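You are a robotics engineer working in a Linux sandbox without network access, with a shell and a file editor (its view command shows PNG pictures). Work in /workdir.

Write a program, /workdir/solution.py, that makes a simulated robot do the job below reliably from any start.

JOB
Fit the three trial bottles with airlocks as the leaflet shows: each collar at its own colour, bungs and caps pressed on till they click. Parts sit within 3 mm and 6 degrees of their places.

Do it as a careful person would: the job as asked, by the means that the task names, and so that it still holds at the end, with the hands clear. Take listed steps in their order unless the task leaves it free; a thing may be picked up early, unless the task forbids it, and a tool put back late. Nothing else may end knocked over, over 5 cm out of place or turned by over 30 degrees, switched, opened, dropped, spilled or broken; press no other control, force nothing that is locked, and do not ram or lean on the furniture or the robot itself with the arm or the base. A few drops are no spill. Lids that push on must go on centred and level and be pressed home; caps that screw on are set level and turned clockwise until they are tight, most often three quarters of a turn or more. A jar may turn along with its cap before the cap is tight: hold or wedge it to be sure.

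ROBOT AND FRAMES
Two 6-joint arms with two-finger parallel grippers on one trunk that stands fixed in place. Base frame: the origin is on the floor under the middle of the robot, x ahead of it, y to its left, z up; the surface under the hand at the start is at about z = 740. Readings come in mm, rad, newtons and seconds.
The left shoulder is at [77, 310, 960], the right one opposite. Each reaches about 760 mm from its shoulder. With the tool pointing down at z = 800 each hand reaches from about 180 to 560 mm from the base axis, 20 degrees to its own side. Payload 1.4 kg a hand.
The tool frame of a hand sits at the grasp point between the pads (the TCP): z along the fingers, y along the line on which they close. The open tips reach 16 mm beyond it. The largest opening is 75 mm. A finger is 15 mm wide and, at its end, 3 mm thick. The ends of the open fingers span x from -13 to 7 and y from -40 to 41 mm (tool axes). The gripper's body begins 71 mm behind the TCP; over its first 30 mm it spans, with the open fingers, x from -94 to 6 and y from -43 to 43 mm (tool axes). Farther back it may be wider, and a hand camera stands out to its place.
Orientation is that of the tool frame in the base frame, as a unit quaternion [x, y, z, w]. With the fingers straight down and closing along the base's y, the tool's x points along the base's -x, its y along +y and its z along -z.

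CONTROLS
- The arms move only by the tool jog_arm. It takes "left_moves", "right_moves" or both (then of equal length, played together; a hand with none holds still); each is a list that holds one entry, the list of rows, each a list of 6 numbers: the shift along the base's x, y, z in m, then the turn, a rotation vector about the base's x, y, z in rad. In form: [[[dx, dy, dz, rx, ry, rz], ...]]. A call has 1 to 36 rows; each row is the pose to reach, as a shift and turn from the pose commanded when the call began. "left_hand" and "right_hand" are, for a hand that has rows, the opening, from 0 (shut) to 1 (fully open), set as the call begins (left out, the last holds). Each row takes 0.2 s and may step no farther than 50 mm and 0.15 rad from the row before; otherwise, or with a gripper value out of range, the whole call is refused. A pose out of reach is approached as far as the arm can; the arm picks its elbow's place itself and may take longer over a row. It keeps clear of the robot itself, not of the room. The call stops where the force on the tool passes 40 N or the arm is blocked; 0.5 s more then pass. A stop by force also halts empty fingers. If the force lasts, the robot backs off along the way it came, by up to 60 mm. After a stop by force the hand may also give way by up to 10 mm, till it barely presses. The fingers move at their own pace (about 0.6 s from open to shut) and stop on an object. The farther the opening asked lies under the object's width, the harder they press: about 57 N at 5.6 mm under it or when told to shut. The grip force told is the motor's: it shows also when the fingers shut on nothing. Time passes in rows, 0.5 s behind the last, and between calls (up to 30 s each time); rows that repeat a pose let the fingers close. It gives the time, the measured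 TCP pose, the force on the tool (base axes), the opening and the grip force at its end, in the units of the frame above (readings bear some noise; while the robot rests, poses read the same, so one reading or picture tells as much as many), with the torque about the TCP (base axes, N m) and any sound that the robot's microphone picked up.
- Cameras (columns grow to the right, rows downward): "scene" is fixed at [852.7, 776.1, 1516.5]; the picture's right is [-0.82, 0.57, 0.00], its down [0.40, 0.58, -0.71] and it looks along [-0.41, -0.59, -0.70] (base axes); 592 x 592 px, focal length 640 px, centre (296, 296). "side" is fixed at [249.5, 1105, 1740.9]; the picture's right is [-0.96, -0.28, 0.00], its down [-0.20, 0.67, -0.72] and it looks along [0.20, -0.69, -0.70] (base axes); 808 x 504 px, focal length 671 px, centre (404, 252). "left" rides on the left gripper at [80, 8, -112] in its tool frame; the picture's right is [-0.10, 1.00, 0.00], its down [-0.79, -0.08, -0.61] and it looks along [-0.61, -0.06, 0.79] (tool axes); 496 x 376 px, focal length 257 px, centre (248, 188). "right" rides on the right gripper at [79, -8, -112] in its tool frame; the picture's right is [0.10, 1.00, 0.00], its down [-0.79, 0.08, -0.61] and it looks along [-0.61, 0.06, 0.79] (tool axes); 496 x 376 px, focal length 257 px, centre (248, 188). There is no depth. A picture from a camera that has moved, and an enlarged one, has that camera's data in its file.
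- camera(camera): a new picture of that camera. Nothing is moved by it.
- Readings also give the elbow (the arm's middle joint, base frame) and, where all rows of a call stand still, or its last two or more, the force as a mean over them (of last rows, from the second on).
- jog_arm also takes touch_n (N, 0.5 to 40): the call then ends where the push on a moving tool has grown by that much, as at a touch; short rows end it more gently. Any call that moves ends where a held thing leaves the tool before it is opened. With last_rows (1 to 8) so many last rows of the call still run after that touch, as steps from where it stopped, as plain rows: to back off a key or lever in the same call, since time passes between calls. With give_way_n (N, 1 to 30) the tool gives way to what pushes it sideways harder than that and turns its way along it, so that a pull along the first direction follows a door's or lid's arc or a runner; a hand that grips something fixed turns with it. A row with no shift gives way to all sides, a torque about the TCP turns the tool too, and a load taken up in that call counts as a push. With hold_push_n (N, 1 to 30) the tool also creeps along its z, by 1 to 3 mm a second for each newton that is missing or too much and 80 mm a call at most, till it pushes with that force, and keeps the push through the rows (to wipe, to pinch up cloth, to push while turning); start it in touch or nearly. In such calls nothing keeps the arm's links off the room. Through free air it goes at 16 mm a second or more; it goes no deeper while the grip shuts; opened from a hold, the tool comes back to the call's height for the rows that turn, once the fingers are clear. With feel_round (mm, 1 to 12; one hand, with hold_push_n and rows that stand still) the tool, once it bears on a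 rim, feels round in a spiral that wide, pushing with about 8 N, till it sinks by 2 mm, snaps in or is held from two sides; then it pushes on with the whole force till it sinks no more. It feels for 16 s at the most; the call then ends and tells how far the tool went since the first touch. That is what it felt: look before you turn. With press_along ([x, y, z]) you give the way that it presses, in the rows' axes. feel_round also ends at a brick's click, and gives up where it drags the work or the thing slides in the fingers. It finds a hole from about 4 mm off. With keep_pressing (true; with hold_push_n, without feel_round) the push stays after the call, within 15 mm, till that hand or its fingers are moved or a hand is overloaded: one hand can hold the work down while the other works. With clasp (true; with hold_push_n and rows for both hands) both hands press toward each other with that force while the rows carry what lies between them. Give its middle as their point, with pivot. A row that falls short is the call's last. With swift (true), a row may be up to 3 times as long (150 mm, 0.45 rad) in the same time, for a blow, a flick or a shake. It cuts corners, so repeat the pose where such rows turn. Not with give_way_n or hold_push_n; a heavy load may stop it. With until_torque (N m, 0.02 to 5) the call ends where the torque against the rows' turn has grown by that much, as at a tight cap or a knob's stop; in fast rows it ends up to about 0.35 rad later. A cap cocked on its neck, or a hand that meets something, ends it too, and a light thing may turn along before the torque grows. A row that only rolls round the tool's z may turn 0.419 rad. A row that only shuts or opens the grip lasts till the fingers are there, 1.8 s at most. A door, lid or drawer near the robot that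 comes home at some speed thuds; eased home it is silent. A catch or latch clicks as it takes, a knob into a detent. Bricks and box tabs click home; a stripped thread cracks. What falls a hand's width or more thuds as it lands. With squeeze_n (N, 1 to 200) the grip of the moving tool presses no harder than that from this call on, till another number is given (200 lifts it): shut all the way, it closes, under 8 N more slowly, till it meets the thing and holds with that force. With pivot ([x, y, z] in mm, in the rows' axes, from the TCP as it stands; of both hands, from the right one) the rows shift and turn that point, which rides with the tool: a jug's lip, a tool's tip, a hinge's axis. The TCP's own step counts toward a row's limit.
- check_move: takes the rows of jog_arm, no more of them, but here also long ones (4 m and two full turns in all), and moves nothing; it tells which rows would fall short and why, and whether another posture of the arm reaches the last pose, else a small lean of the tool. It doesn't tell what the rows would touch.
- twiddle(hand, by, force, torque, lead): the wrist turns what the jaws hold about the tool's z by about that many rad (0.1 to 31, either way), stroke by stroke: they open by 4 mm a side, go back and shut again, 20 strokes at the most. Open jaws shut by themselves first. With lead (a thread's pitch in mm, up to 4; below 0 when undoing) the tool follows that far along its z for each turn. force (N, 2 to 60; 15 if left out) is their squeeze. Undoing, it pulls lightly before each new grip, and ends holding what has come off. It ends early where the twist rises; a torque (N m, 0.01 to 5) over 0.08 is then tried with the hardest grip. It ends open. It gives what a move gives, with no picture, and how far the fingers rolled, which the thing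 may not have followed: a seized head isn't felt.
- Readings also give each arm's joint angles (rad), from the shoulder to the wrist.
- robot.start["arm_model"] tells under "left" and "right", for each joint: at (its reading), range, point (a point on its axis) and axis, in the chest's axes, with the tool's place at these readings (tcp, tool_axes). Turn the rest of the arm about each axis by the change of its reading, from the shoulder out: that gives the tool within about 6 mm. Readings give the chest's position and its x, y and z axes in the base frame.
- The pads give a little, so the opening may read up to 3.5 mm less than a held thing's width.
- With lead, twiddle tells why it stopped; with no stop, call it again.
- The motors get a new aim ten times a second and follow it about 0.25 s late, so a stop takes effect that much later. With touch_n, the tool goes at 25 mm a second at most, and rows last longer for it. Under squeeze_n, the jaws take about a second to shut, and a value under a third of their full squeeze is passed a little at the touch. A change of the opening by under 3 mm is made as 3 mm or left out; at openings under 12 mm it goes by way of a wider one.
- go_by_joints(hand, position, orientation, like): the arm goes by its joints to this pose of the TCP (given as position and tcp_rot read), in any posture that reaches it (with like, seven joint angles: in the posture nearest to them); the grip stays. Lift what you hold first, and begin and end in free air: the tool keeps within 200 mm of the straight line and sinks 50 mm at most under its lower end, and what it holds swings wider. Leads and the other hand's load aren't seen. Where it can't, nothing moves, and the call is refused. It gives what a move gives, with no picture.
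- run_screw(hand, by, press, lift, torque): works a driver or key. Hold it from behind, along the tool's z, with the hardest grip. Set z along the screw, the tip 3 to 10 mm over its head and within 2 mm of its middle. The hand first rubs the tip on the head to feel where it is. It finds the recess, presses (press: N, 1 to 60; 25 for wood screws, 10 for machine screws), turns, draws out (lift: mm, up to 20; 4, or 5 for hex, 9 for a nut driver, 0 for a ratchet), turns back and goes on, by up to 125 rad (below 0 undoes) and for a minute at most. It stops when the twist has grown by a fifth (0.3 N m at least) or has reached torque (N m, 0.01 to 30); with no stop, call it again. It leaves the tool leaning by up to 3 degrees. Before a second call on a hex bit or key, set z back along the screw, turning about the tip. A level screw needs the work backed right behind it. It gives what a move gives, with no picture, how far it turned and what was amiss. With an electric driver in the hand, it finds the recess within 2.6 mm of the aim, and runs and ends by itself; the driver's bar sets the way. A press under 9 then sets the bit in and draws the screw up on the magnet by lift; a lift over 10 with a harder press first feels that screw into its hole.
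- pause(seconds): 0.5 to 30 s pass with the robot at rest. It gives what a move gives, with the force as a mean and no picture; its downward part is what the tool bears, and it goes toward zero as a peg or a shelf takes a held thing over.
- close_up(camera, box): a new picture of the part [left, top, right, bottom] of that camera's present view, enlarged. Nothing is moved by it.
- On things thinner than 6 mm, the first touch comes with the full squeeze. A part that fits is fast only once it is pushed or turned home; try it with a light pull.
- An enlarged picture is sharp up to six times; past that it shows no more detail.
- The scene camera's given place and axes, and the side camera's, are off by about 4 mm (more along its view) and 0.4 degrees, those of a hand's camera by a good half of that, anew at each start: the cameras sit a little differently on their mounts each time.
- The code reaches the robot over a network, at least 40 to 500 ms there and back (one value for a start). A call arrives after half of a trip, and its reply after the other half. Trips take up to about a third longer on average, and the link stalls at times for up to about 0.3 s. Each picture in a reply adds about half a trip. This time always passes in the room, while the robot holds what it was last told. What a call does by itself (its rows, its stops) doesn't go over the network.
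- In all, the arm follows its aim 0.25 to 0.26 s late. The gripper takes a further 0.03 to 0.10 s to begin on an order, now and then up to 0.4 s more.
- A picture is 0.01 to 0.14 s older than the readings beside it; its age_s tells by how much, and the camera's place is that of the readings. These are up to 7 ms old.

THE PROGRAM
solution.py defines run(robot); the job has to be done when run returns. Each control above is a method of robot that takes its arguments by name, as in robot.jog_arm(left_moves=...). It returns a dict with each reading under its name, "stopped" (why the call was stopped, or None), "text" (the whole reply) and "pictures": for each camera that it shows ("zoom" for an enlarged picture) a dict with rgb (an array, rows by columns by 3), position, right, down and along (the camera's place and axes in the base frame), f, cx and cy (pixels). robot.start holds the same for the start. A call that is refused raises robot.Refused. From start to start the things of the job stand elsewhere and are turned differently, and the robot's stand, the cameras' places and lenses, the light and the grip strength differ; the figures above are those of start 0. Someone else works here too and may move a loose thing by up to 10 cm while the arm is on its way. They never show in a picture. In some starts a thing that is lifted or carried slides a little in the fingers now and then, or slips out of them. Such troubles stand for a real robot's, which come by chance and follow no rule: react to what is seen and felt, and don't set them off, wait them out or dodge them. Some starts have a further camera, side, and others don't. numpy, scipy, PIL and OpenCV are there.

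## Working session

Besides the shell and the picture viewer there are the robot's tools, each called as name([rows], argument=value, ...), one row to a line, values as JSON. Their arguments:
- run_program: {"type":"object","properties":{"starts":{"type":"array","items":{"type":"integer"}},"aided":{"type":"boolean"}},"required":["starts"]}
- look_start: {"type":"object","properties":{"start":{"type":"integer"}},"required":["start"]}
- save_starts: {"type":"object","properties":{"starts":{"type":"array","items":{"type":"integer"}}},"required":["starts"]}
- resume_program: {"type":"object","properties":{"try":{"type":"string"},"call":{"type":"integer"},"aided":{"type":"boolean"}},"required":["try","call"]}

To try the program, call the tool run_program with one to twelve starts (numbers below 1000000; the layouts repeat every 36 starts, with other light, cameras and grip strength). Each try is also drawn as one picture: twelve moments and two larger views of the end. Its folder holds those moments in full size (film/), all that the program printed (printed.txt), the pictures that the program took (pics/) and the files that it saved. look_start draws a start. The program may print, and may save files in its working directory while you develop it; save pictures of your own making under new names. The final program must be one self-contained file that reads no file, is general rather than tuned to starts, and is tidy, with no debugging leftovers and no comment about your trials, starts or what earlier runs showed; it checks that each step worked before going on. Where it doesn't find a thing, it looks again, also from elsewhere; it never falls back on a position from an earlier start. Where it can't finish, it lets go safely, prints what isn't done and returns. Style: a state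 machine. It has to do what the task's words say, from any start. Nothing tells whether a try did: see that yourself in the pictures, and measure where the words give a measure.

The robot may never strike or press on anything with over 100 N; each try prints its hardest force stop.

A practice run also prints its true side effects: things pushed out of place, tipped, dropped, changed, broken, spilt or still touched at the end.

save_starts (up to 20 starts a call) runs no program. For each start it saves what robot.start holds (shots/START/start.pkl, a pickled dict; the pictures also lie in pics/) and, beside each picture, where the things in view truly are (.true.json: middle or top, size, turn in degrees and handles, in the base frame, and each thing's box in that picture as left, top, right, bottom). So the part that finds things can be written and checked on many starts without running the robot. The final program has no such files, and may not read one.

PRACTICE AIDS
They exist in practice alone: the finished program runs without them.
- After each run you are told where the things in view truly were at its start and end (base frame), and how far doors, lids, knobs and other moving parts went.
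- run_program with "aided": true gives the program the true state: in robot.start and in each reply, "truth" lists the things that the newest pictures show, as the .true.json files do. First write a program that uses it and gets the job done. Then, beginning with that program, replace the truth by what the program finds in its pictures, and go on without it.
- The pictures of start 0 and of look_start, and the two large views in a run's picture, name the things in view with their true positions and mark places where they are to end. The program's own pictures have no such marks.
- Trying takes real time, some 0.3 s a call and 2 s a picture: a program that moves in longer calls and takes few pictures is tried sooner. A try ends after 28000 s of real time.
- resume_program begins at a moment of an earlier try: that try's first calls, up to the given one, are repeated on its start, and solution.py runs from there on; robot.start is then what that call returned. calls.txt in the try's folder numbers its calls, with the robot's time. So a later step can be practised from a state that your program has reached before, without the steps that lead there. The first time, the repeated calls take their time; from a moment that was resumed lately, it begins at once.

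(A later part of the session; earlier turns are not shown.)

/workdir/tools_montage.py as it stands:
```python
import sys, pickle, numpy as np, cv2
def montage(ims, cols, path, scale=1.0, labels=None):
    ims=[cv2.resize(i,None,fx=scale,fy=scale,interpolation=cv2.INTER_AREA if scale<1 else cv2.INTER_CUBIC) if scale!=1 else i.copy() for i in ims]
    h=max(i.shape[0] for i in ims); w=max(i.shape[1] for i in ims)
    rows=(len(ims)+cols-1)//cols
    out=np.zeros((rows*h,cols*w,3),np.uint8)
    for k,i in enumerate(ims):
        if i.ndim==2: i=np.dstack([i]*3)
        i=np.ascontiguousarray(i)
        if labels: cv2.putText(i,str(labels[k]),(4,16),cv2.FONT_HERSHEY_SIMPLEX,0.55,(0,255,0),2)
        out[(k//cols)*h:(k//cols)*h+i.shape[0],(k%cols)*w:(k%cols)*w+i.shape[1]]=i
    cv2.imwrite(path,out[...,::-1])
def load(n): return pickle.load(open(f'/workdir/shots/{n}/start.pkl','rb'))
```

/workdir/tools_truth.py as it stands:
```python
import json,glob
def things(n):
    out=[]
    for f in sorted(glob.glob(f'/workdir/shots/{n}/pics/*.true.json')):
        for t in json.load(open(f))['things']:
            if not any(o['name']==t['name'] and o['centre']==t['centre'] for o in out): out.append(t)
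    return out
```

run_program(starts=[0])

```text
start 0: the program ran to its end; ended at 4 s after 9 calls; force stops 0; side effects: none; picture: runs/004_start0/film.png
truly, at the start (base frame, mm): trial bottle stand middle [524.0, 170.0, 755.0], turned -30.0 degrees; amber bottle middle [606.0, 539.0, 800.0], turned -34.0 degrees; red collar middle [528.0, 461.0, 755.0], turned -32.0 degrees; airlock body middle [661.0, -193.0, 771.0], turned 138.0 degrees; airlock bell middle [534.0, -158.0, 763.0], turned 35.0 degrees; amber bottle middle [622.0, 439.0, 800.0], turned -164.0 degrees; yellow collar middle [530.0, 361.0, 755.0], turned -175.0 degrees; airlock body middle [629.0, -77.0, 771.0], turned 98.0 degrees; airlock bell middle [496.0, -207.0, 763.0], turned -63.0 degrees; amber bottle middle [632.0, 346.0, 800.0], turned -5.0 degrees; green collar middle [498.0, 537.0, 755.0], turned -88.0 degrees; airlock body middle [437.0, -117.0, 781.0], turned -131.0 degrees; airlock bell middle [652.0, 8.0, 753.0], turned 117.0 degrees; bung middle [347.0, 552.0, 756.0], turned 90.0 degrees; airlock cap middle [432.0, -26.0, 755.0], turned -120.0 degrees; bung middle [361.0, 394.0, 754.0], turned -95.0 degrees
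truly, at the end (base frame, mm): trial bottle stand middle [524.0, 170.0, 755.0], turned -30.0 degrees; amber bottle middle [606.0, 539.0, 800.0], turned -34.0 degrees; red collar middle [528.0, 461.0, 755.0], turned -32.0 degrees; airlock body middle [661.0, -193.0, 771.0], turned 138.0 degrees; airlock bell middle [534.0, -158.0, 763.0], turned 35.0 degrees; amber bottle middle [622.0, 439.0, 800.0], turned -164.0 degrees; yellow collar middle [530.0, 361.0, 755.0], turned -175.0 degrees; airlock body middle [629.0, -77.0, 771.0], turned 98.0 degrees; airlock bell middle [496.0, -207.0, 763.0], turned -63.0 degrees; amber bottle middle [632.0, 346.0, 800.0], turned -5.0 degrees; green collar middle [498.0, 537.0, 755.0], turned -88.0 degrees; airlock body middle [437.0, -117.0, 781.0], turned -131.0 degrees; airlock bell middle [652.0, 8.0, 753.0], turned 117.0 degrees; bung middle [347.0, 552.0, 756.0], turned 90.0 degrees; airlock cap middle [432.0, -26.0, 755.0], turned -120.0 degrees; bung middle [361.0, 394.0, 754.0], turned -95.0 degrees
l'])
0.7918486595153809 clock: 1.6
left_position: [319.3, 454.6, 965.0]
left_tcp_rot: [0.0, 1.0, 0.004, 0.0]
left_force: [-6.0, -1.2, -1.6]
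left_wrist_torque: [0.04, -0.03, -0.05]
left_gripper_width: 38.0
left_grip_force: 0.0
left_joint angles: [-0.468, 0.258, 0.0, 1.592, 1.288, 1.58, -0.468]
left_elbow: [138.0, 339.0, 1214.8]
right_position: [307.9, -136.3, 1021.6]
right_tcp_rot: [-0.004, 1.0, 0.007, 0.008]
right_force: [-0.2, -0.1, 0.0]
right_wrist_torque: [0.0, -0.02, 0.02]
right_gripper_width: 75.0
right_grip_force: 0.1
right_joint angles: [0.511, 0.236, 0.0, 1.393, 1.492, 1.567, 0.503]
right_elbow: [130.9, -260.1, 1217.0]
left joints allow a turn about the tool's z of: [1.571, -2.618]
chest position: [-0.2, -0.0, 960.0]
chest axes: [[1.0, 0.0, 0.0], [0.0, 1.0, 0.0], [0.0, 0.0, 1.0]] ['stopped', 'text', 'clock', 'left_position', 'left_tcp_rot', 'left_force', 'left_wrist_torque', 'left_gripper_width', 'left_grip_force', 'left_joint angles', 'left_elbow', 'right_position', 'right_tcp_rot', 'right_force', 'right_wrist_torque', 'right_gripper_width', 'right_grip_force', 'right_joint angles', 'right_elbow', "left joints allow a turn about the tool's z of", 'chest position', 'chest axes', 'pictures'] []
0.684964656829834 clock: 3.2
left_position: [318.8, 454.1, 965.2]
left_tcp_rot: [-0.002, 1.0, 0.003, -0.002]
left_force: [-5.8, -1.9, -1.5]
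left_mean force: [-5.9, -2.2, -2.31]
left_wrist_torque: [0.01, -0.06, -0.1]
left_gripper_width: 38.0
left_grip_force: 0.3
left_joint angles: [-0.468, 0.26, 0.0, 1.59, 1.292, 1.58, -0.464]
left_elbow: [138.0, 339.9, 1215.1]
right_position: [307.9, -136.3, 1021.6]
right_tcp_rot: [-0.004, 1.0, 0.007, 0.008]
right_force: [-0.1, -0.6, 0.8]
right_mean force: [0.04, -0.12, 0.08]
right_wrist_torque: [0.01, 0.01, 0.01]
right_gripper_width: 75.0
right_grip_force: 0.0
right_joint angles: [0.511, 0.236, 0.0, 1.393, 1.492, 1.567, 0.503]
right_elbow: [130.9, -260.1, 1217.0]
chest position: [-0.2, -0.0, 960.0]
chest axes: [[1.0, 0.0, 0.0], [0.0, 1.0, 0.0], [0.0, 0.0, 1.0]] []
0.39584851264953613 taken ['stopped', 'text', 'taken', 'pictures'] ['left']
0.3642597198486328 2.48 times; it has an f, cx and cy of its own ['stopped', 'text', '2.48 times; it has an f, cx and cy of its own', 'pictures'] (376, 496, 3)
left hand would fall short: row 1 (row 1: joint 4 at its end (1 is at the shoulder); short by 285.0 mm and 0.0 rad; no clear posture reaches the last pose from here) ['stopped', 'text', 'left hand would fall short', 'pictures']
None
```

```bash
cd /workdir; head -c 900 runs/004_start0/printed.txt; ls runs/004_start0/pics; python3 -c "
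from tools_montage import *
import glob
fs=sorted(glob.glob('runs/004_start0/pics/*.png'))[4:]
montage([cv2.imread(f)[...,::-1] for f in fs],2,'tmp/a.png')
"
```

```text
/workdir/runs/004_start0 True ['Refused', 'start']
dict_keys(['stopped', 'text', 'clock', 'left_position', 'left_tcp_rot', 'left_force', 'left_wrist_torque', 'left_gripper_width', 'left_grip_force', 'left_joint angles', 'left_elbow', 'right_position', 'right_tcp_rot', 'right_force', 'right_wrist_torque', 'right_gripper_width', 'right_grip_force', 'right_joint angles', 'right_elbow', 'chest position', 'chest axes', 'pictures', 'arm_model'])
0.7918486595153809 clock: 1.6
left_position: [319.3, 454.6, 965.0]
left_tcp_rot: [0.0, 1.0, 0.004, 0.0]
left_force: [-6.0, -1.2, -1.6]
left_wrist_torque: [0.04, -0.03, -0.05]
left_gripper_width: 38.0
left_grip_force: 0.0
left_joint angles: [-0.468, 0.258, 0.0, 1.592, 1.288, 1.58, -0.468]
left_elbow: [138.0, 339.0, 1214.8]
right_position: [307.9, -136.3, 1021.6]
right_tcp_rot: [-0.004, 1.0, 0.007, 0.008]
right_force: [-0.2, -0.1, 0.0]
right_wrist_torque000_left.json
000_left.png
000_right.json
000_right.png
000_scene.json
000_scene.png
000_side.json
000_side.png
003_left.json
003_left.png
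004_zoom.json
004_zoom.png
006_zoom.json
006_zoom.png
007_zoom.json
007_zoom.png
008_zoom.json
008_zoom.png
009_zoom.json
009_zoom.png
```

View /workdir/tmp/a.png

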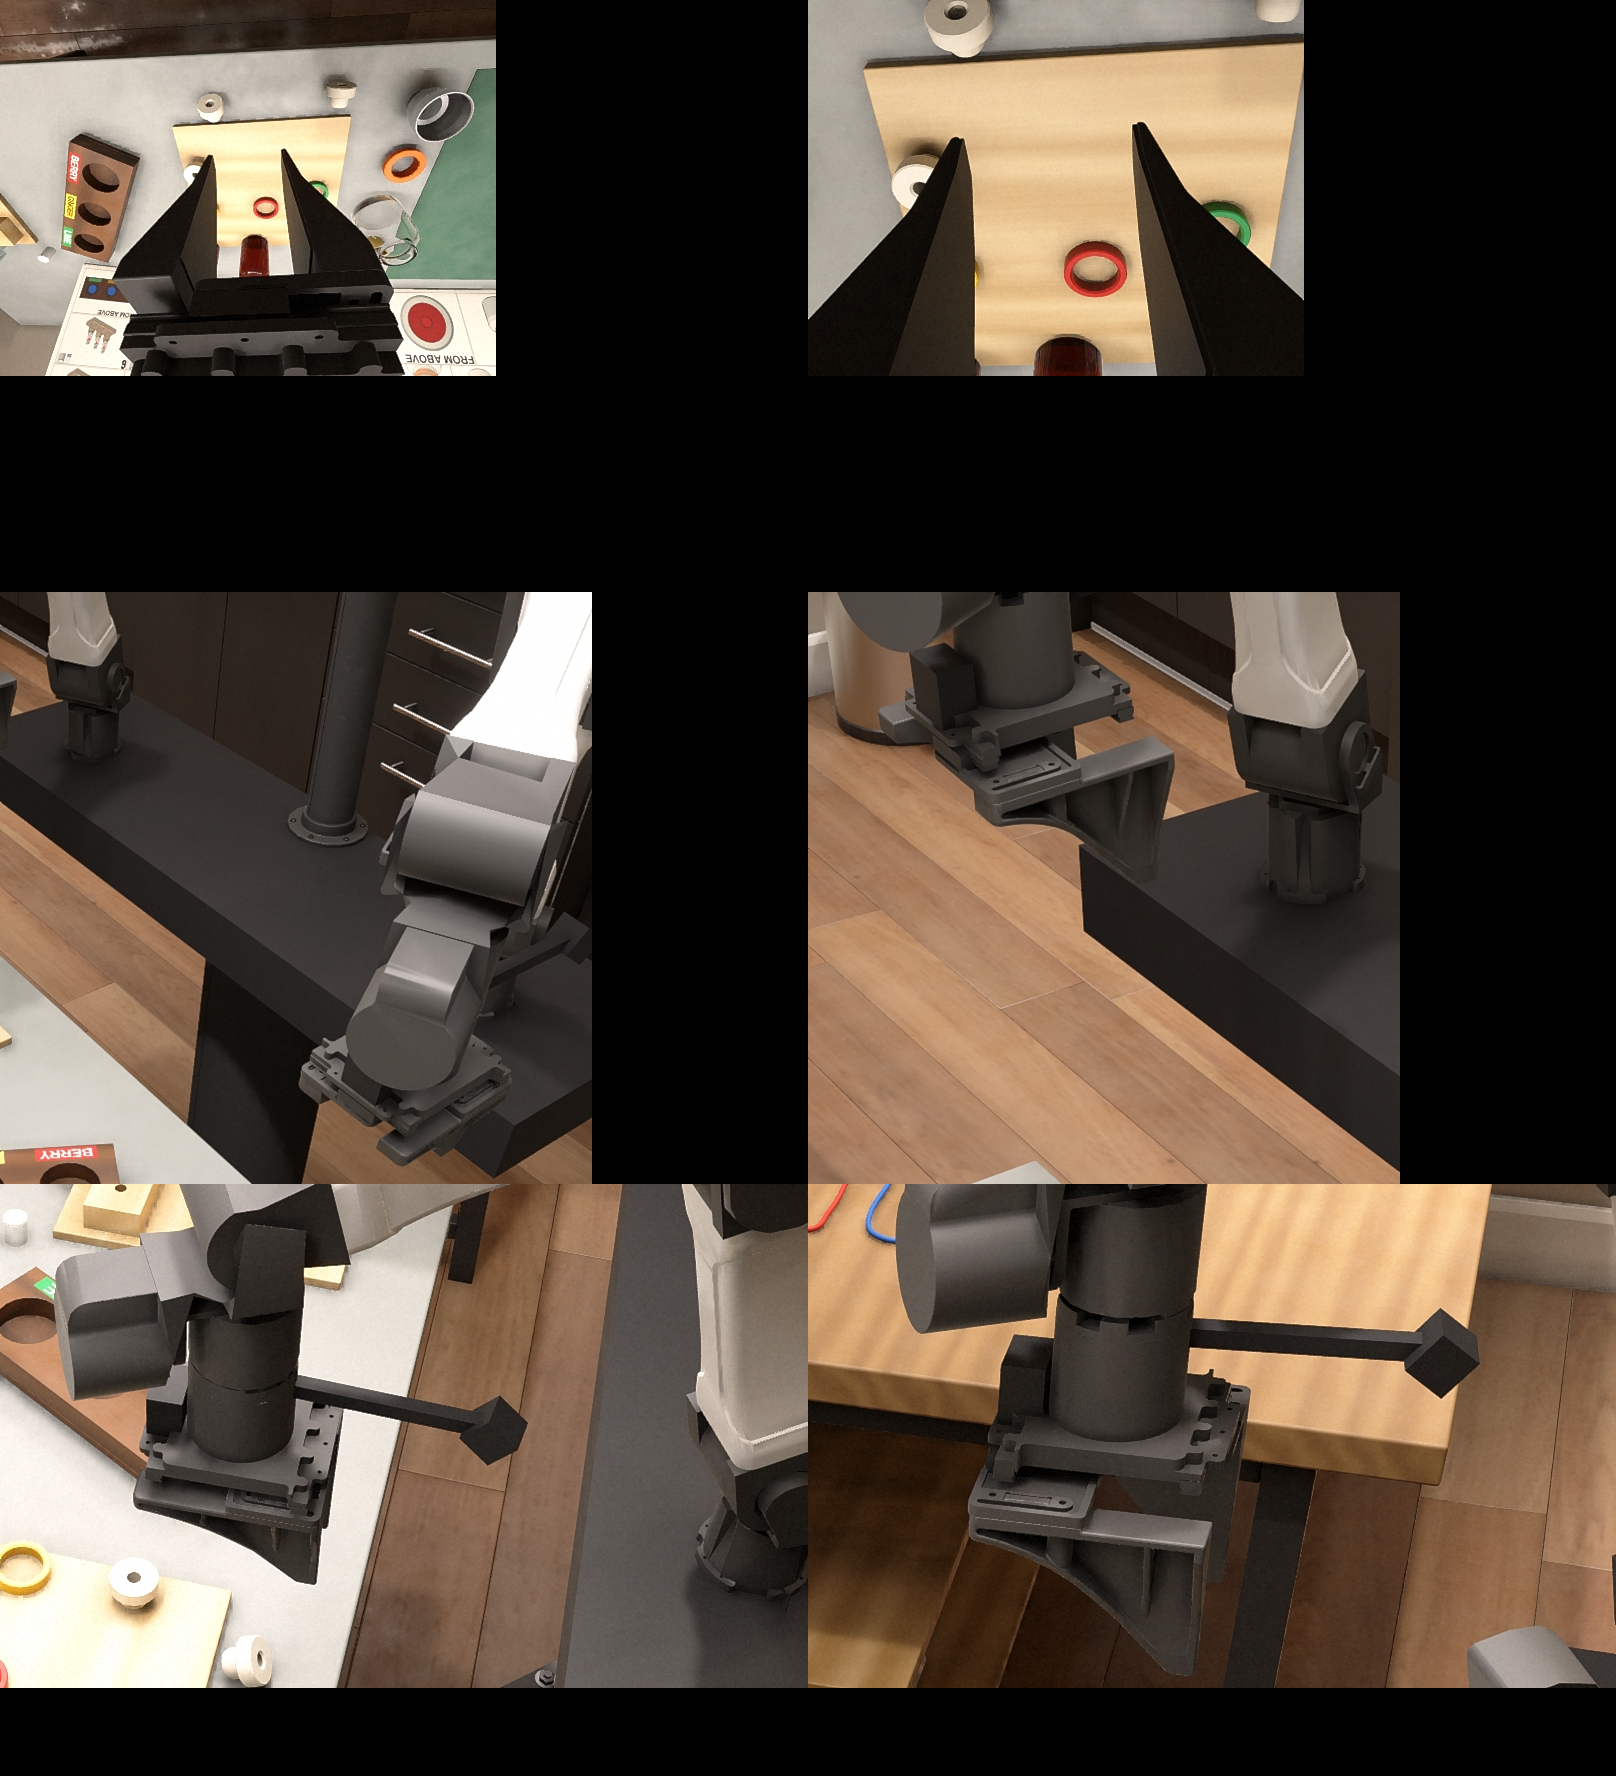

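```bash
mkdir -p /workdir/dev; cd /workdir; mv tools_*.py dev/; cat > dev/kin0.py <<'EOF'
import numpy as np, pickle, time
from scipy.spatial.transform import Rotation as Ro
def rx(a): c,s=np.cos(a),np.sin(a); return np.array([[1,0,0],[0,c,-s],[0,s,c]])
def ry(a): c,s=np.cos(a),np.sin(a); return np.array([[c,0,s],[0,1,0],[-s,0,c]])
def rz(a): c,s=np.cos(a),np.sin(a); return np.array([[c,-s,0],[s,c,0],[0,0,1]])
SG={'left':-1,'right':1}
TOOL=np.array([44,0,166.3])
LO=np.array([-2.5,-1.536,0.035,-1.536,-1.536,-2.059]);HI=np.array([2.5,2.059,3.054,1.536,1.536,2.059])
def org(h): return np.array([60,-300.*SG[h],960])
def qread(h,r):
    j=r[h+'_joint angles'];s=SG[h]
    return np.array([s*j[0],j[1],j[3],j[4],s*(j[5]-np.pi/2),s*j[6]])
def fk(h,q):
    A=rz(q[0]);phi=q[1]+q[2]+q[3]
    W=org(h)+A@(np.array([20,0,0])+ry(q[1])@[0,0,264]+ry(q[1]+q[2])@[-60,0,245]+ry(phi)@[0,0,74])
    R=A@ry(phi)@rx(q[4])@rz(q[5])
    return W+R@TOOL,R
def ik(h,p,R):
    W=p-R@TOOL-org(h);az=np.arctan2(W[1],W[0]);M=rz(-az)@R
    b=np.arcsin(np.clip(-M[1,2],-1,1));phi=np.arctan2(M[0,2],M[2,2])%(2*np.pi);g=np.arctan2(M[1,0],M[1,1])
    u=np.hypot(W[0],W[1])-20-74*np.sin(phi);w=W[2]-74*np.cos(phi);L=np.hypot(60,245);d2=u*u+w*w
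    c=(d2-264**2-L*L)/(2*264*L)
    if abs(c)>1: return None
    e=np.arccos(c);q2=np.arctan2(u,w)-np.arctan2(L*np.sin(e),264+L*np.cos(e));q3=e+np.arctan2(60,245)
    q=np.array([az,q2,q3,phi-q2-q3,b,g])
    return q if (q>=LO).all() and (q<=HI).all() else None
def down(yaw,tilt,side=0): return rz(yaw)@ry(np.pi-tilt)@rx(side)
def rv(R): return Ro.from_matrix(R).as_rotvec()
def rm(v): return Ro.from_rotvec(v).as_matrix()
class Arm:
    def __init__(s,robot,h,log):
        s.rb=robot;s.h=h;s.log=log;s.take(robot.start);s.cp,s.cR=s.p.copy(),s.R.copy()
    def take(s,r):
        s.r=r;s.p=np.array(r[s.h+'_position']);s.R=Ro.from_quat(r[s.h+'_tcp_rot']).as_matrix();s.q=qread(s.h,r)
    def rows(s,poses,**kw):
        rows=[list(map(float,np.r_[(p-s.cp)/1000,rv(R@s.cR.T)])) for p,R in poses]
        if 'hand' in kw: kw[s.h+'_hand']=kw.pop('hand')
        r=s.rb.jog_arm(**{s.h+'_moves':[rows]},**kw);s.take(r);s.cp,s.cR=poses[-1]
        s.log.append(('move',s.h,s.cp,s.cR,{k:v for k,v in r.items() if k not in('pictures',)}))
        if r['stopped']: print('STOPPED',r['stopped']);s.cp,s.cR=s.p.copy(),s.R.copy()
        return r
    def line(s,p,R=None,step=30,astep=0.12,hold=0,**kw):
        R=s.cR if R is None else R;p=np.array(p,float);w=rv(R@s.cR.T);n=int(max(1,np.ceil(np.linalg.norm(p-s.cp)/step),np.ceil(np.linalg.norm(w)/astep)))
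        ps=[(s.cp+(p-s.cp)*i/n,rm(w*i/n)@s.cR) for i in range(1,n+1)]+[(p,R)]*hold
        for i in range(0,len(ps),36): r=s.rows(ps[i:i+36],**kw)
        return r
    def joints(s,p,R,hold=2,**kw):
        q0=ik(s.h,s.cp,s.cR);q0=s.q if q0 is None else q0;q1=ik(s.h,np.array(p,float),R);n=1
        while True:
            ps=[fk(s.h,q0+(q1-q0)*i/n) for i in range(n+1)]
            if all(np.linalg.norm(a[0]-b[0])<35 and np.linalg.norm(rv(a[1]@b[1].T))<0.13 for a,b in zip(ps,ps[1:])): break
            n+=1
        ps=ps[1:]+[ps[-1]]*hold
        for i in range(0,len(ps),36): r=s.rows(ps[i:i+36],**kw)
        return r
    def shot(s,box=None,cam=None):
        cam=cam or s.h
        p=s.rb.camera(camera=cam)['pictures'][cam] if box is None else s.rb.close_up(camera=cam,box=[int(b) for b in box])['pictures']['zoom']
        s.log.append(('pic',cam,p,s.q.copy(),s.p.copy(),s.R.copy()));return p
def proj(c,X):
    D=np.asarray(X,float)-c['position'];z=D@c['along']
    return np.stack([c['cx']+c['f']*(D@c['right'])/z,c['cy']+c['f']*(D@c['down'])/z],-1)
EOF
cat > solution.py <<'EOF'
import sys; sys.path.insert(0,'/workdir/dev')
from kin0 import *
def run(robot):
    log=[];T=robot.start['truth'];T=T['things'] if isinstance(T,dict) else T
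    st=[t for t in T if 'stand' in t['name']][0];c=np.array(st['centre'])
    log.append(('start',robot.start))
    rng=np.random.default_rng(1)
    for h in ('left','right'):
        A=Arm(robot,h,log);home=(A.p.copy(),A.R.copy());n=0
        while n<22:
            az=np.arctan2(*(c-org(h))[1::-1])
            R=down(az+rng.uniform(-1.5,1.5),rng.uniform(-0.5,1.2),rng.uniform(-0.4,0.4))
            d=rm(R@np.array([0,1,0])*rng.uniform(0.1,0.55)*-1)@R@np.array([-0.608,0,0.792])
            if d[2]>-0.6: continue
            cam=c-d*rng.uniform(230,380);p=cam-R@np.array([80,0,-112])
            if p[2]<860 or cam[2]<900 or (p+R@[-94,0,-71])[2]<880 or p[0]>560 or (p[1]>300 and p[2]<900): continue
            q=ik(h,p,R)
            if q is None or (q<LO+.1).any() or (q>HI-.1).any() or q[2]<0.6: continue
            q0=ik(h,A.cp,A.cR);q0=A.q if q0 is None else q0
            if min(fk(h,q0+(q-q0)*t)[0][2] for t in np.linspace(0,1,10))<858: continue
            A.joints(p,R,hold=3,hand=1.0);n+=1
            print(h,n,np.round(A.p-A.cp,1),np.round(np.degrees(rv(A.R@A.cR.T)),2),np.round(np.degrees(A.q-q),2),A.r[h+'_force'])
            A.shot()
        A.joints(*home)
    pickle.dump(log,open('log.pkl','wb'))
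EOF
```

```text
(no output)
```

run_program(starts=[7,23], aided=true)

```text
start 7: the program ran to its end; ended at 146 s after 90 calls; force stops 0; side effects: none; picture: runs/005_start7/film.png
truly, at the start (base frame, mm): trial bottle stand middle [473.0, 154.0, 755.0], turned -78.0 degrees; amber bottle middle [613.0, 531.0, 800.0], turned -95.0 degrees; red collar middle [532.0, 464.0, 755.0], turned -4.0 degrees; airlock body middle [515.0, -179.0, 781.0], turned -145.0 degrees; airlock bell middle [449.0, -17.0, 763.0], turned 164.0 degrees; amber bottle middle [648.0, 450.0, 800.0], turned 104.0 degrees; yellow collar middle [514.0, 377.0, 755.0], turned -95.0 degrees; airlock body middle [667.0, -225.0, 771.0], turned 88.0 degrees; airlock bell middle [445.0, -129.0, 763.0], turned 156.0 degrees; amber bottle middle [623.0, 341.0, 800.0], turned -140.0 degrees; green collar middle [541.0, 551.0, 755.0], turned -126.0 degrees; airlock body middle [677.0, -178.0, 771.0], turned 177.0 degrees; airlock bell middle [654.0, -31.0, 753.0], turned -172.0 degrees; bung middle [429.0, 536.0, 763.0], turned 90.0 degrees; airlock cap middle [359.0, -55.0, 745.0], turned -34.0 degrees; bung middle [442.0, 464.0, 763.0], turned -95.0 degrees
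truly, at the end (base frame, mm): trial bottle stand middle [473.0, 154.0, 755.0], turned -78.0 degrees; amber bottle middle [613.0, 531.0, 800.0], turned -95.0 degrees; red collar middle [532.0, 464.0, 755.0], turned -4.0 degrees; airlock body middle [515.0, -179.0, 781.0], turned -145.0 degrees; airlock bell middle [449.0, -17.0, 763.0], turned 164.0 degrees; amber bottle middle [648.0, 450.0, 800.0], turned 104.0 degrees; yellow collar middle [514.0, 377.0, 755.0], turned -95.0 degrees; airlock body middle [667.0, -225.0, 771.0], turned 88.0 degrees; airlock bell middle [445.0, -129.0, 763.0], turned 156.0 degrees; amber bottle middle [623.0, 341.0, 800.0], turned -140.0 degrees; green collar middle [541.0, 551.0, 755.0], turned -126.0 degrees; airlock body middle [677.0, -178.0, 771.0], turned 177.0 degrees; airlock bell middle [654.0, -31.0, 753.0], turned -172.0 degrees; bung middle [429.0, 536.0, 763.0], turned 90.0 degrees; airlock cap middle [359.0, -55.0, 745.0], turned -34.0 degrees; bung middle [442.0, 464.0, 763.0], turned -95.0 degrees
3] [ 0.15 -0.41 -0.6 ] [ 0.17 -0.22  0.04 -0.01 -0.49  0.69] [-6.8, 4.5, -1.1]
left 21 [-1.8 -0.1 -1.2] [0.23 0.55 0.69] [ 0.14  0.31  0.11  0.16  0.39 -0.54] [3.7, -1.9, -2.3]
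left 22 [-3.7 -1.7 -1.9] [-0.34  0.43  0.5 ] [-0.24 -0.1   0.43  0.22  0.5  -0.71] [4.6, -1.9, -0.9]
right 1 [-2.6  0.7  2.2] [-0.16  0.28  0.67] [ 0.29  0.4  -1.28  1.18 -0.19 -0.37] [0.0, 0.0, 2.7]
right 2 [4.3 0.8 2.3] [-0.47 -0.56 -0.47] [-0.11  0.75 -2.22  1.21  0.76  0.45] [-6.5, -6.6, -0.9]
right 3 [-3.6 -1.  -1.9] [-0.18  0.7  -0.7 ] [ 0.07 -0.21  0.98 -0.3  -0.31  0.73] [9.0, 7.7, -0.8]
right 4 [-2.2 -0.5  0.9] [ 0.42  0.48 -0.47] [-0.04 -0.16 -0.3   0.67 -0.52  0.56] [2.4, 2.9, 2.2]
right 5 [-2.3 -2.  -1.4] [-0.11  0.31 -0.74] [ 0.   -0.47  1.06 -0.25  0.2   0.62] [5.4, 4.3, 1.7]
right 6 [ 0.1  2.3 -0.7] [ 0.46 -0.14  0.52] [ 0.04 -0.41  0.66 -0.86 -0.29 -0.44] [-7.2, -6.9, -2.1]
right 7 [ 3.  -0.8  2.6] [-0.12 -0.57  0.46] [-0.15 -0.13 -0.16 -0.15  0.32 -0.71] [-9.2, -9.1, -1.2]
right 8 [-3.3 -2.  -0.9] [-0.25  0.87  0.82] [-0.01 -0.4   0.93  0.03 -0.47 -0.8 ] [4.5, 4.1, -0.4]
right 9 [ 2.2 -2.2  1.8] [ 0.09 -0.89  0.44] [-0.1  -0.77  0.89 -0.49  0.64 -0.72] [-6.9, -11.6, -1.3]
right 10 [ 3.5 -1.9  0.3] [-0.45 -0.35 -0.76] [-0.32  0.22 -0.73  0.33  0.57  0.35] [2.5, 2.0, 2.2]
right 11 [-0.9 -1.9 -1.4] [-0.72 -0.28  0.73] [ 0.14  0.43 -0.84  1.11  0.61 -0.67] [1.0, 1.5, -3.0]
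right 12 [-3.2  0.3  0.3] [-0.24  0.8  -0.35] [ 0.16  0.11  0.02  0.35 -0.51  0.55] [6.4, 8.0, -1.3]
right 13 [-0.8 -0.9  0.2] [ 0.31 -1.    0.55] [ 0.16 -1.34  2.2  -1.4   0.63 -0.51] [-8.0, -11.1, -0.3]
right 14 [-2.7  1.9 -4.5] [-0.08  0.52 -0.38] [ 0.25  0.68 -0.2   0.21 -0.24  0.69] [5.3, 7.8, -0.8]
right 15 [1.5 0.1 3.5] [ 0.01 -1.17  0.53] [ 0.09  0.04 -1.2   0.67  0.86 -0.64] [-7.9, -10.9, -0.6]
right 16 [-1.7  0.2 -4.2] [-0.51  0.77 -0.6 ] [ 0.12  0.76 -0.41  0.47 -0.13  0.75] [6.1, 9.5, 0.6]
right 17 [ 1.8 -1.6  2.2] [-0.07 -0.69 -0.37] [-0.14 -0.63  0.41 -0.39  0.47  0.27] [-9.6, -7.3, -1.7]
right 18 [-1.6  1.5 -3.1] [ 0.2   0.35 -0.64] [ 0.09  0.57 -0.52  0.31 -0.49  0.69] [6.3, 7.5, -0.6]
right 19 [-0.2 -3.  -3.3] [-0.65 -0.    0.55] [ 0.01  0.28  0.27  0.09  0.47 -0.64] [8.2, 6.8, -0.7]
right 20 [-4.4 -0.7  0.1] [ 0.47  0.54 -0.24] [ 0.05 -1.04  1.56 -0.34 -0.64  0.5 ] [-8.8, -7.3, -0.5]
right 21 [ 2.1 -1.2 -0.2] [-0.59 -0.17  0.46] [-0.13  0.27 -0.26  0.08  0.41 -0.72] [5.9, 5.8, -0.9]
right 22 [-3.3  0.2  0.3] [ 0.66  0.51 -0.64] [ 0.1  -0.38  0.19  0.43 -0.57  0.99] [-7.8, -6.7, 0.5]

start 23: the program ran to its end; ended at 148 s after 90 calls; force stops 0; side effects: none; picture: runs/005_start23/film.png
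truly, at the start (base frame, mm): trial bottle stand middle [448.0, 159.0, 755.0], turned -18.0 degrees; amber bottle middle [517.0, 556.0, 800.0], turned -10.0 degrees; red collar middle [452.0, 459.0, 755.0], turned 30.0 degrees; airlock body middle [597.0, -90.0, 771.0], turned 35.0 degrees; airlock bell middle [307.0, -85.0, 753.0], turned -166.0 degrees; amber bottle middle [534.0, 463.0, 800.0], turned 103.0 degrees; yellow collar middle [453.0, 365.0, 755.0], turned -90.0 degrees; airlock body middle [491.0, -34.0, 781.0], turned -151.0 degrees; airlock bell middle [607.0, -26.0, 753.0], turned 35.0 degrees; amber bottle middle [574.0, 381.0, 800.0], turned -67.0 degrees; green collar middle [453.0, 525.0, 755.0], turned -90.0 degrees; airlock body middle [599.0, -225.0, 771.0], turned -43.0 degrees; airlock bell middle [311.0, -203.0, 750.0], turned 85.0 degrees; bung middle [305.0, 571.0, 752.0], turned 117.0 degrees; airlock cap middle [429.0, -43.0, 755.0], turned -114.0 degrees; bung middle [288.0, 480.0, 752.0], turned -54.0 degrees
truly, at the end (base frame, mm): trial bottle stand middle [448.0, 159.0, 755.0], turned -18.0 degrees; amber bottle middle [517.0, 556.0, 800.0], turned -10.0 degrees; red collar middle [452.0, 459.0, 755.0], turned 30.0 degrees; airlock body middle [597.0, -90.0, 771.0], turned 35.0 degrees; airlock bell middle [307.0, -85.0, 753.0], turned -166.0 degrees; amber bottle middle [534.0, 463.0, 800.0], turned 103.0 degrees; yellow collar middle [453.0, 365.0, 755.0], turned -90.0 degrees; airlock body middle [491.0, -34.0, 781.0], turned -151.0 degrees; airlock bell middle [607.0, -26.0, 753.0], turned 35.0 degrees; amber bottle middle [574.0, 381.0, 800.0], turned -67.0 degrees; green collar middle [453.0, 525.0, 755.0], turned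 -90.0 degrees; airlock body middle [599.0, -225.0, 771.0], turned -43.0 degrees; airlock bell middle [311.0, -203.0, 750.0], turned 85.0 degrees; bung middle [305.0, 571.0, 752.0], turned 117.0 degrees; airlock cap middle [429.0, -43.0, 755.0], turned -114.0 degrees; bung middle [288.0, 480.0, 752.0], turned -54.0 degrees
 [-0.25 -0.59 -0.63] [ 0.04 -0.29  0.27 -0.6  -0.3   0.68] [-5.0, 4.3, -1.0]
left 21 [-1.8 -0.2  2.3] [0.38 0.49 0.69] [-0.02  0.05 -0.28  0.85  0.25 -0.6 ] [3.3, -1.5, -0.7]
left 22 [-0.  -1.6 -0.8] [-0.69 -0.49  0.59] [ 0.03 -0.37  0.36 -0.56  0.55 -0.31] [-5.3, 3.1, 0.7]
right 1 [-1.3 -1.4  1.1] [-0.19  0.3   0.58] [-0.05 -0.13  0.03  0.39 -0.32 -0.57] [-5.7, -11.0, -0.5]
right 2 [-0.1  3.  -0.7] [ 0.73  0.07 -0.48] [-0.01  0.3  -0.54 -0.18 -0.57  0.46] [-0.5, 1.4, 0.1]
right 3 [ 1.  -1.8  0.6] [-0.37 -0.55  0.62] [ 0.03  0.02 -0.43  0.59  0.65 -0.71] [-8.5, -7.3, -0.5]
right 4 [-0.9  2.1 -1.7] [-0.07  0.5  -0.51] [ 0.07  0.63 -0.61  0.3  -0.43  0.65] [6.0, 6.4, -0.8]
right 5 [-2.5 -0.4  0.8] [ 0.25  0.58 -0.48] [ 0.08 -0.05 -0.29  0.86 -0.5   0.64] [-4.4, -6.9, -0.3]
right 6 [-0.5 -1.2  3.3] [-0.42 -0.26 -0.31] [ 0.09 -0.21 -0.14  0.43  0.69  0.38] [-0.7, -0.5, 2.8]
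right 7 [-0.9  2.4  2.1] [0.75 0.09 0.54] [ 0.12 -0.83  0.69 -0.6  -0.64 -0.47] [-8.5, -9.4, -1.2]
right 8 [-1.5 -3.3 -0.2] [-0.8   0.42 -0.37] [-0.06  0.12 -0.19  0.9   0.32  0.35] [2.1, 2.9, -0.9]
right 9 [ 2.  -0.2  2.8] [ 0.   -0.39  0.78] [ 0.09 -0.34 -0.16 -0.    0.44 -0.81] [-8.1, -9.5, -2.0]
right 10 [-2.6 -0.1 -3.3] [-0.05  0.68 -0.31] [ 0.08  0.43 -0.03  0.41 -0.34  0.47] [9.4, 8.1, 0.3]
right 11 [ 1.4 -0.3  0.3] [ 0.38 -0.43  0.45] [-0.06 -0.48  0.64 -0.62  0.17 -0.63] [-6.3, -10.9, -1.1]
right 12 [-1.7 -0.8 -2. ] [-0.4   0.6  -0.52] [ 0.01  0.39 -0.26  0.65 -0.3   0.44] [5.0, 7.5, -0.5]
right 13 [1.7 0.1 0.4] [ 0.29 -0.6   0.33] [-0.11 -0.31  0.28 -0.57  0.22 -0.49] [-3.8, -7.3, -0.5]
right 14 [ 3.2 -0.9 -1.2] [ 0.01 -0.52 -0.52] [-0.23 -0.22  0.44 -0.7   0.33  0.36] [-9.0, -7.5, -0.7]
right 15 [ 0.2 -3.  -2.9] [-0.52 -0.13  0.52] [-0.07  0.16  0.22  0.25  0.35 -0.77] [0.8, 2.6, -2.0]
right 16 [ 1.8  2.2 -1.8] [ 0.06  0.62 -0.52] [-0.21  0.99 -1.03  0.19 -0.4   0.31] [6.9, 7.6, -1.0]
right 17 [2.9 0.7 1.3] [ 0.3  -0.71  0.3 ] [-0.12  0.34 -1.04  0.22  0.26 -0.51] [-4.7, -6.0, 0.4]
right 18 [ 1.  -0.6 -3.4] [-0.28 -0.34 -0.73] [ 0.01 -0.36  1.36 -1.11  0.43  0.66] [7.0, 11.0, -0.1]
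right 19 [-2.2 -1.4 -2.1] [-0.2   1.02 -0.17] [-0.16  0.4  -0.27  0.83 -0.65  0.14] [3.4, 5.1, -0.8]
right 20 [ 3.3 -0.3  2.3] [ 0.05 -0.76 -0.7 ] [-0.09  0.03 -0.48 -0.2   0.51  0.46] [-10.8, -7.4, -1.4]
right 21 [-2.5 -1.1 -4.4] [ 0.37  0.85 -0.26] [ 0.01 -0.38  1.34 -0.33 -0.79  0.35] [4.7, 7.3, 0.3]
right 22 [ 0.3 -2.2 -3.6] [-0.6  -0.18  0.37] [-0.09  0.25  0.07  0.22  0.43 -0.57] [6.7, 8.5, 1.2]
```

```bash
cd /workdir; ls runs; cat runs/*start7/printed.txt | tail -44
```

```text
003_start7
004_start0
005_start23
005_start7
left 1 [0.1 2.7 1.1] [ 0.3  -0.14 -0.43] [ 0.12 -0.2  -0.02  0.24 -0.53  0.38] [-5.0, 1.5, 1.2]
left 2 [ 0.6 -1.1  0.9] [-0.18 -0.23  0.62] [ 0.01 -0.03 -0.2  -0.01  0.22 -0.46] [-7.2, 0.6, -0.2]
left 3 [-0.1  2.4  0.5] [ 0.08  0.96 -0.53] [ 0.54  0.27 -0.43  0.83  0.68  1.04] [4.0, -4.2, -0.4]
left 4 [-1.7 -0.9 -1.7] [-0.53  0.68  0.33] [ 0.11  0.24 -0.15  0.46  0.56 -0.35] [4.4, -3.2, -0.4]
left 5 [1.3 1.6 1.5] [ 0.02 -0.58 -0.41] [ 0.03 -0.37  0.07 -0.12 -0.4   0.49] [-5.1, 3.2, -0.5]
left 6 [-1.5  2.8  0.4] [ 0.63  0.45 -0.52] [ 0.1   0.18 -0.45  1.1  -0.47  0.6 ] [4.1, -1.4, -0.9]
left 7 [ 0.2 -2.6 -2.1] [-0.31 -0.24  0.51] [-0.24  0.22  0.03 -0.34  0.41 -0.56] [2.0, -1.8, -1.8]
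left 8 [ 3.8  2.3 -0.8] [ 0.4  -0.65 -0.79] [ 0.17  0.49 -0.76  0.09 -0.78  0.79] [4.3, -1.0, 0.4]
left 9 [1.9 0.7 1.3] [-0.75 -0.55 -0.32] [ 0.38 -0.28  0.05 -0.45  0.35  0.74] [-8.4, 3.6, -0.4]
left 10 [-2.2 -0.2 -3.6] [-0.33  0.72  0.28] [ 0.01  0.38  0.08  0.3   0.51 -0.43] [5.3, -3.0, -0.6]
left 11 [1.6 1.7 0.7] [ 0.5  -0.45 -0.3 ] [ 0.1  -0.18  0.19 -0.43 -0.62  0.35] [-7.0, 4.1, -1.4]
left 12 [ 2.1  1.5 -0.9] [ 0.   -0.54 -0.55] [ 0.18  0.16 -0.32 -0.06 -0.33  0.75] [-8.1, 4.8, -0.4]
left 13 [-2.9 -1.2 -3.7] [-0.2   0.86  0.52] [-0.13  0.63  0.12 -0.06  0.65 -0.63] [5.3, -3.9, -1.0]
left 14 [ 2.5 -0.2 -0.7] [ 0.29 -0.81  0.28] [-0.07  0.08 -0.17 -0.47 -0.55 -0.5 ] [-6.7, 3.0, -0.7]
left 15 [-1.   2.5  1.8] [ 0.2  -0.08 -0.5 ] [ 0.13 -0.29  0.1   0.35 -0.4   0.57] [-3.1, 1.0, 1.1]
left 16 [-0.4  1.1  0.3] [-0.02 -0.79 -0.38] [-0.09 -0.79  0.92 -0.78 -0.43  0.13] [-7.8, 4.0, 0.8]
left 17 [-2.2  2.2  0.8] [ 0.02  0.72 -0.28] [ 0.29 -0.13 -0.05  0.78  0.49  0.54] [4.2, -0.4, 0.8]
left 18 [-1.4 -1.7 -0.4] [-0.83 -0.57  0.26] [-0.18 -0.37  0.5  -0.49  0.44 -0.66] [-6.0, 2.0, 0.2]
left 19 [ 0.9 -0.1  0. ] [ 0.16 -0.25 -0.45] [-0.2   0.04 -0.01 -0.23 -0.23  0.27] [5.0, -3.6, -0.5]
left 20 [1.1 2.4 0.3] [ 0.15 -0.41 -0.6 ] [ 0.17 -0.22  0.04 -0.01 -0.49  0.69] [-6.8, 4.5, -1.1]
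left 21 [-1.8 -0.1 -1.2] [0.23 0.55 0.69] [ 0.14  0.31  0.11  0.16  0.39 -0.54] [3.7, -1.9, -2.3]
left 22 [-3.7 -1.7 -1.9] [-0.34  0.43  0.5 ] [-0.24 -0.1   0.43  0.22  0.5  -0.71] [4.6, -1.9, -0.9]
right 1 [-2.6  0.7  2.2] [-0.16  0.28  0.67] [ 0.29  0.4  -1.28  1.18 -0.19 -0.37] [0.0, 0.0, 2.7]
right 2 [4.3 0.8 2.3] [-0.47 -0.56 -0.47] [-0.11  0.75 -2.22  1.21  0.76  0.45] [-6.5, -6.6, -0.9]
right 3 [-3.6 -1.  -1.9] [-0.18  0.7  -0.7 ] [ 0.07 -0.21  0.98 -0.3  -0.31  0.73] [9.0, 7.7, -0.8]
right 4 [-2.2 -0.5  0.9] [ 0.42  0.48 -0.47] [-0.04 -0.16 -0.3   0.67 -0.52  0.56] [2.4, 2.9, 2.2]
right 5 [-2.3 -2.  -1.4] [-0.11  0.31 -0.74] [ 0.   -0.47  1.06 -0.25  0.2   0.62] [5.4, 4.3, 1.7]
right 6 [ 0.1  2.3 -0.7] [ 0.46 -0.14  0.52] [ 0.04 -0.41  0.66 -0.86 -0.29 -0.44] [-7.2, -6.9, -2.1]
right 7 [ 3.  -0.8  2.6] [-0.12 -0.57  0.46] [-0.15 -0.13 -0.16 -0.15  0.32 -0.71] [-9.2, -9.1, -1.2]
right 8 [-3.3 -2.  -0.9] [-0.25  0.87  0.82] [-0.01 -0.4   0.93  0.03 -0.47 -0.8 ] [4.5, 4.1, -0.4]
right 9 [ 2.2 -2.2  1.8] [ 0.09 -0.89  0.44] [-0.1  -0.77  0.89 -0.49  0.64 -0.72] [-6.9, -11.6, -1.3]
right 10 [ 3.5 -1.9  0.3] [-0.45 -0.35 -0.76] [-0.32  0.22 -0.73  0.33  0.57  0.35] [2.5, 2.0, 2.2]
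right 11 [-0.9 -1.9 -1.4] [-0.72 -0.28  0.73] [ 0.14  0.43 -0.84  1.11  0.61 -0.67] [1.0, 1.5, -3.0]
right 12 [-3.2  0.3  0.3] [-0.24  0.8  -0.35] [ 0.16  0.11  0.02  0.35 -0.51  0.55] [6.4, 8.0, -1.3]
right 13 [-0.8 -0.9  0.2] [ 0.31 -1.    0.55] [ 0.16 -1.34  2.2  -1.4   0.63 -0.51] [-8.0, -11.1, -0.3]
right 14 [-2.7  1.9 -4.5] [-0.08  0.52 -0.38] [ 0.25  0.68 -0.2   0.21 -0.24  0.69] [5.3, 7.8, -0.8]
right 15 [1.5 0.1 3.5] [ 0.01 -1.17  0.53] [ 0.09  0.04 -1.2   0.67  0.86 -0.64] [-7.9, -10.9, -0.6]
right 16 [-1.7  0.2 -4.2] [-0.51  0.77 -0.6 ] [ 0.12  0.76 -0.41  0.47 -0.13  0.75] [6.1, 9.5, 0.6]
right 17 [ 1.8 -1.6  2.2] [-0.07 -0.69 -0.37] [-0.14 -0.63  0.41 -0.39  0.47  0.27] [-9.6, -7.3, -1.7]
right 18 [-1.6  1.5 -3.1] [ 0.2   0.35 -0.64] [ 0.09  0.57 -0.52  0.31 -0.49  0.69] [6.3, 7.5, -0.6]
right 19 [-0.2 -3.  -3.3] [-0.65 -0.    0.55] [ 0.01  0.28  0.27  0.09  0.47 -0.64] [8.2, 6.8, -0.7]
right 20 [-4.4 -0.7  0.1] [ 0.47  0.54 -0.24] [ 0.05 -1.04  1.56 -0.34 -0.64  0.5 ] [-8.8, -7.3, -0.5]
right 21 [ 2.1 -1.2 -0.2] [-0.59 -0.17  0.46] [-0.13  0.27 -0.26  0.08  0.41 -0.72] [5.9, 5.8, -0.9]
right 22 [-3.3  0.2  0.3] [ 0.66  0.51 -0.64] [ 0.1  -0.38  0.19  0.43 -0.57  0.99] [-7.8, -6.7, 0.5]
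```

```bash
cd /workdir; cat > dev/util.py <<'EOF'
import sys,json,glob,pickle,numpy as np,cv2
sys.path.insert(0,'/workdir/dev')
from tools_montage import *
from tools_truth import *
np.set_printoptions(precision=2,suppress=True,linewidth=170)
def loadpic(f):
    c={k:(np.array(v) if isinstance(v,list) else v) for k,v in json.load(open(f[:-4]+'.json')).items()}
    c['rgb']=cv2.imread(f)[...,::-1].copy();return c
def proj(c,X):
    D=np.asarray(X,float)-c['position'];z=D@c['along']
    return np.stack([c['cx']+c['f']*(D@c['right'])/z,c['cy']+c['f']*(D@c['down'])/z],-1)
def rectify(c,o,ex,ey,w,h,s):
    u,v=np.meshgrid((np.arange(int(w*s))+.5)/s-w/2,(np.arange(int(h*s))+.5)/s-h/2)
    P=proj(c,np.array(o)+u[...,None]*ex+v[...,None]*ey)-0.5
    return cv2.remap(c['rgb'],P[...,0].astype('f'),P[...,1].astype('f'),cv2.INTER_CUBIC)
def save(p,im): cv2.imwrite(p,im[...,::-1])
EOF
python3 -c "
from dev.util import *
c=loadpic('runs/003_start7/pics/006_zoom.png')
a=np.radians(-78);ex=np.array([np.cos(a),np.sin(a),0]);ey=np.array([np.sin(a),-np.cos(a),0])
im=rectify(c,[473,154,770],ex,ey,300,130,5)
log=pickle.load(open('runs/005_start7/log.pkl','rb'))
ps=[l[2]['rgb'] for l in log if l[0]=='pic']
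montage(ps[:3]+ps[22:25],3,'tmp/b.png')
b=cv2.imread('tmp/b.png')[...,::-1]
save('tmp/a.png',np.vstack([im[:,:b.shape[1]],b]))
"
```

```text
(no output)
```

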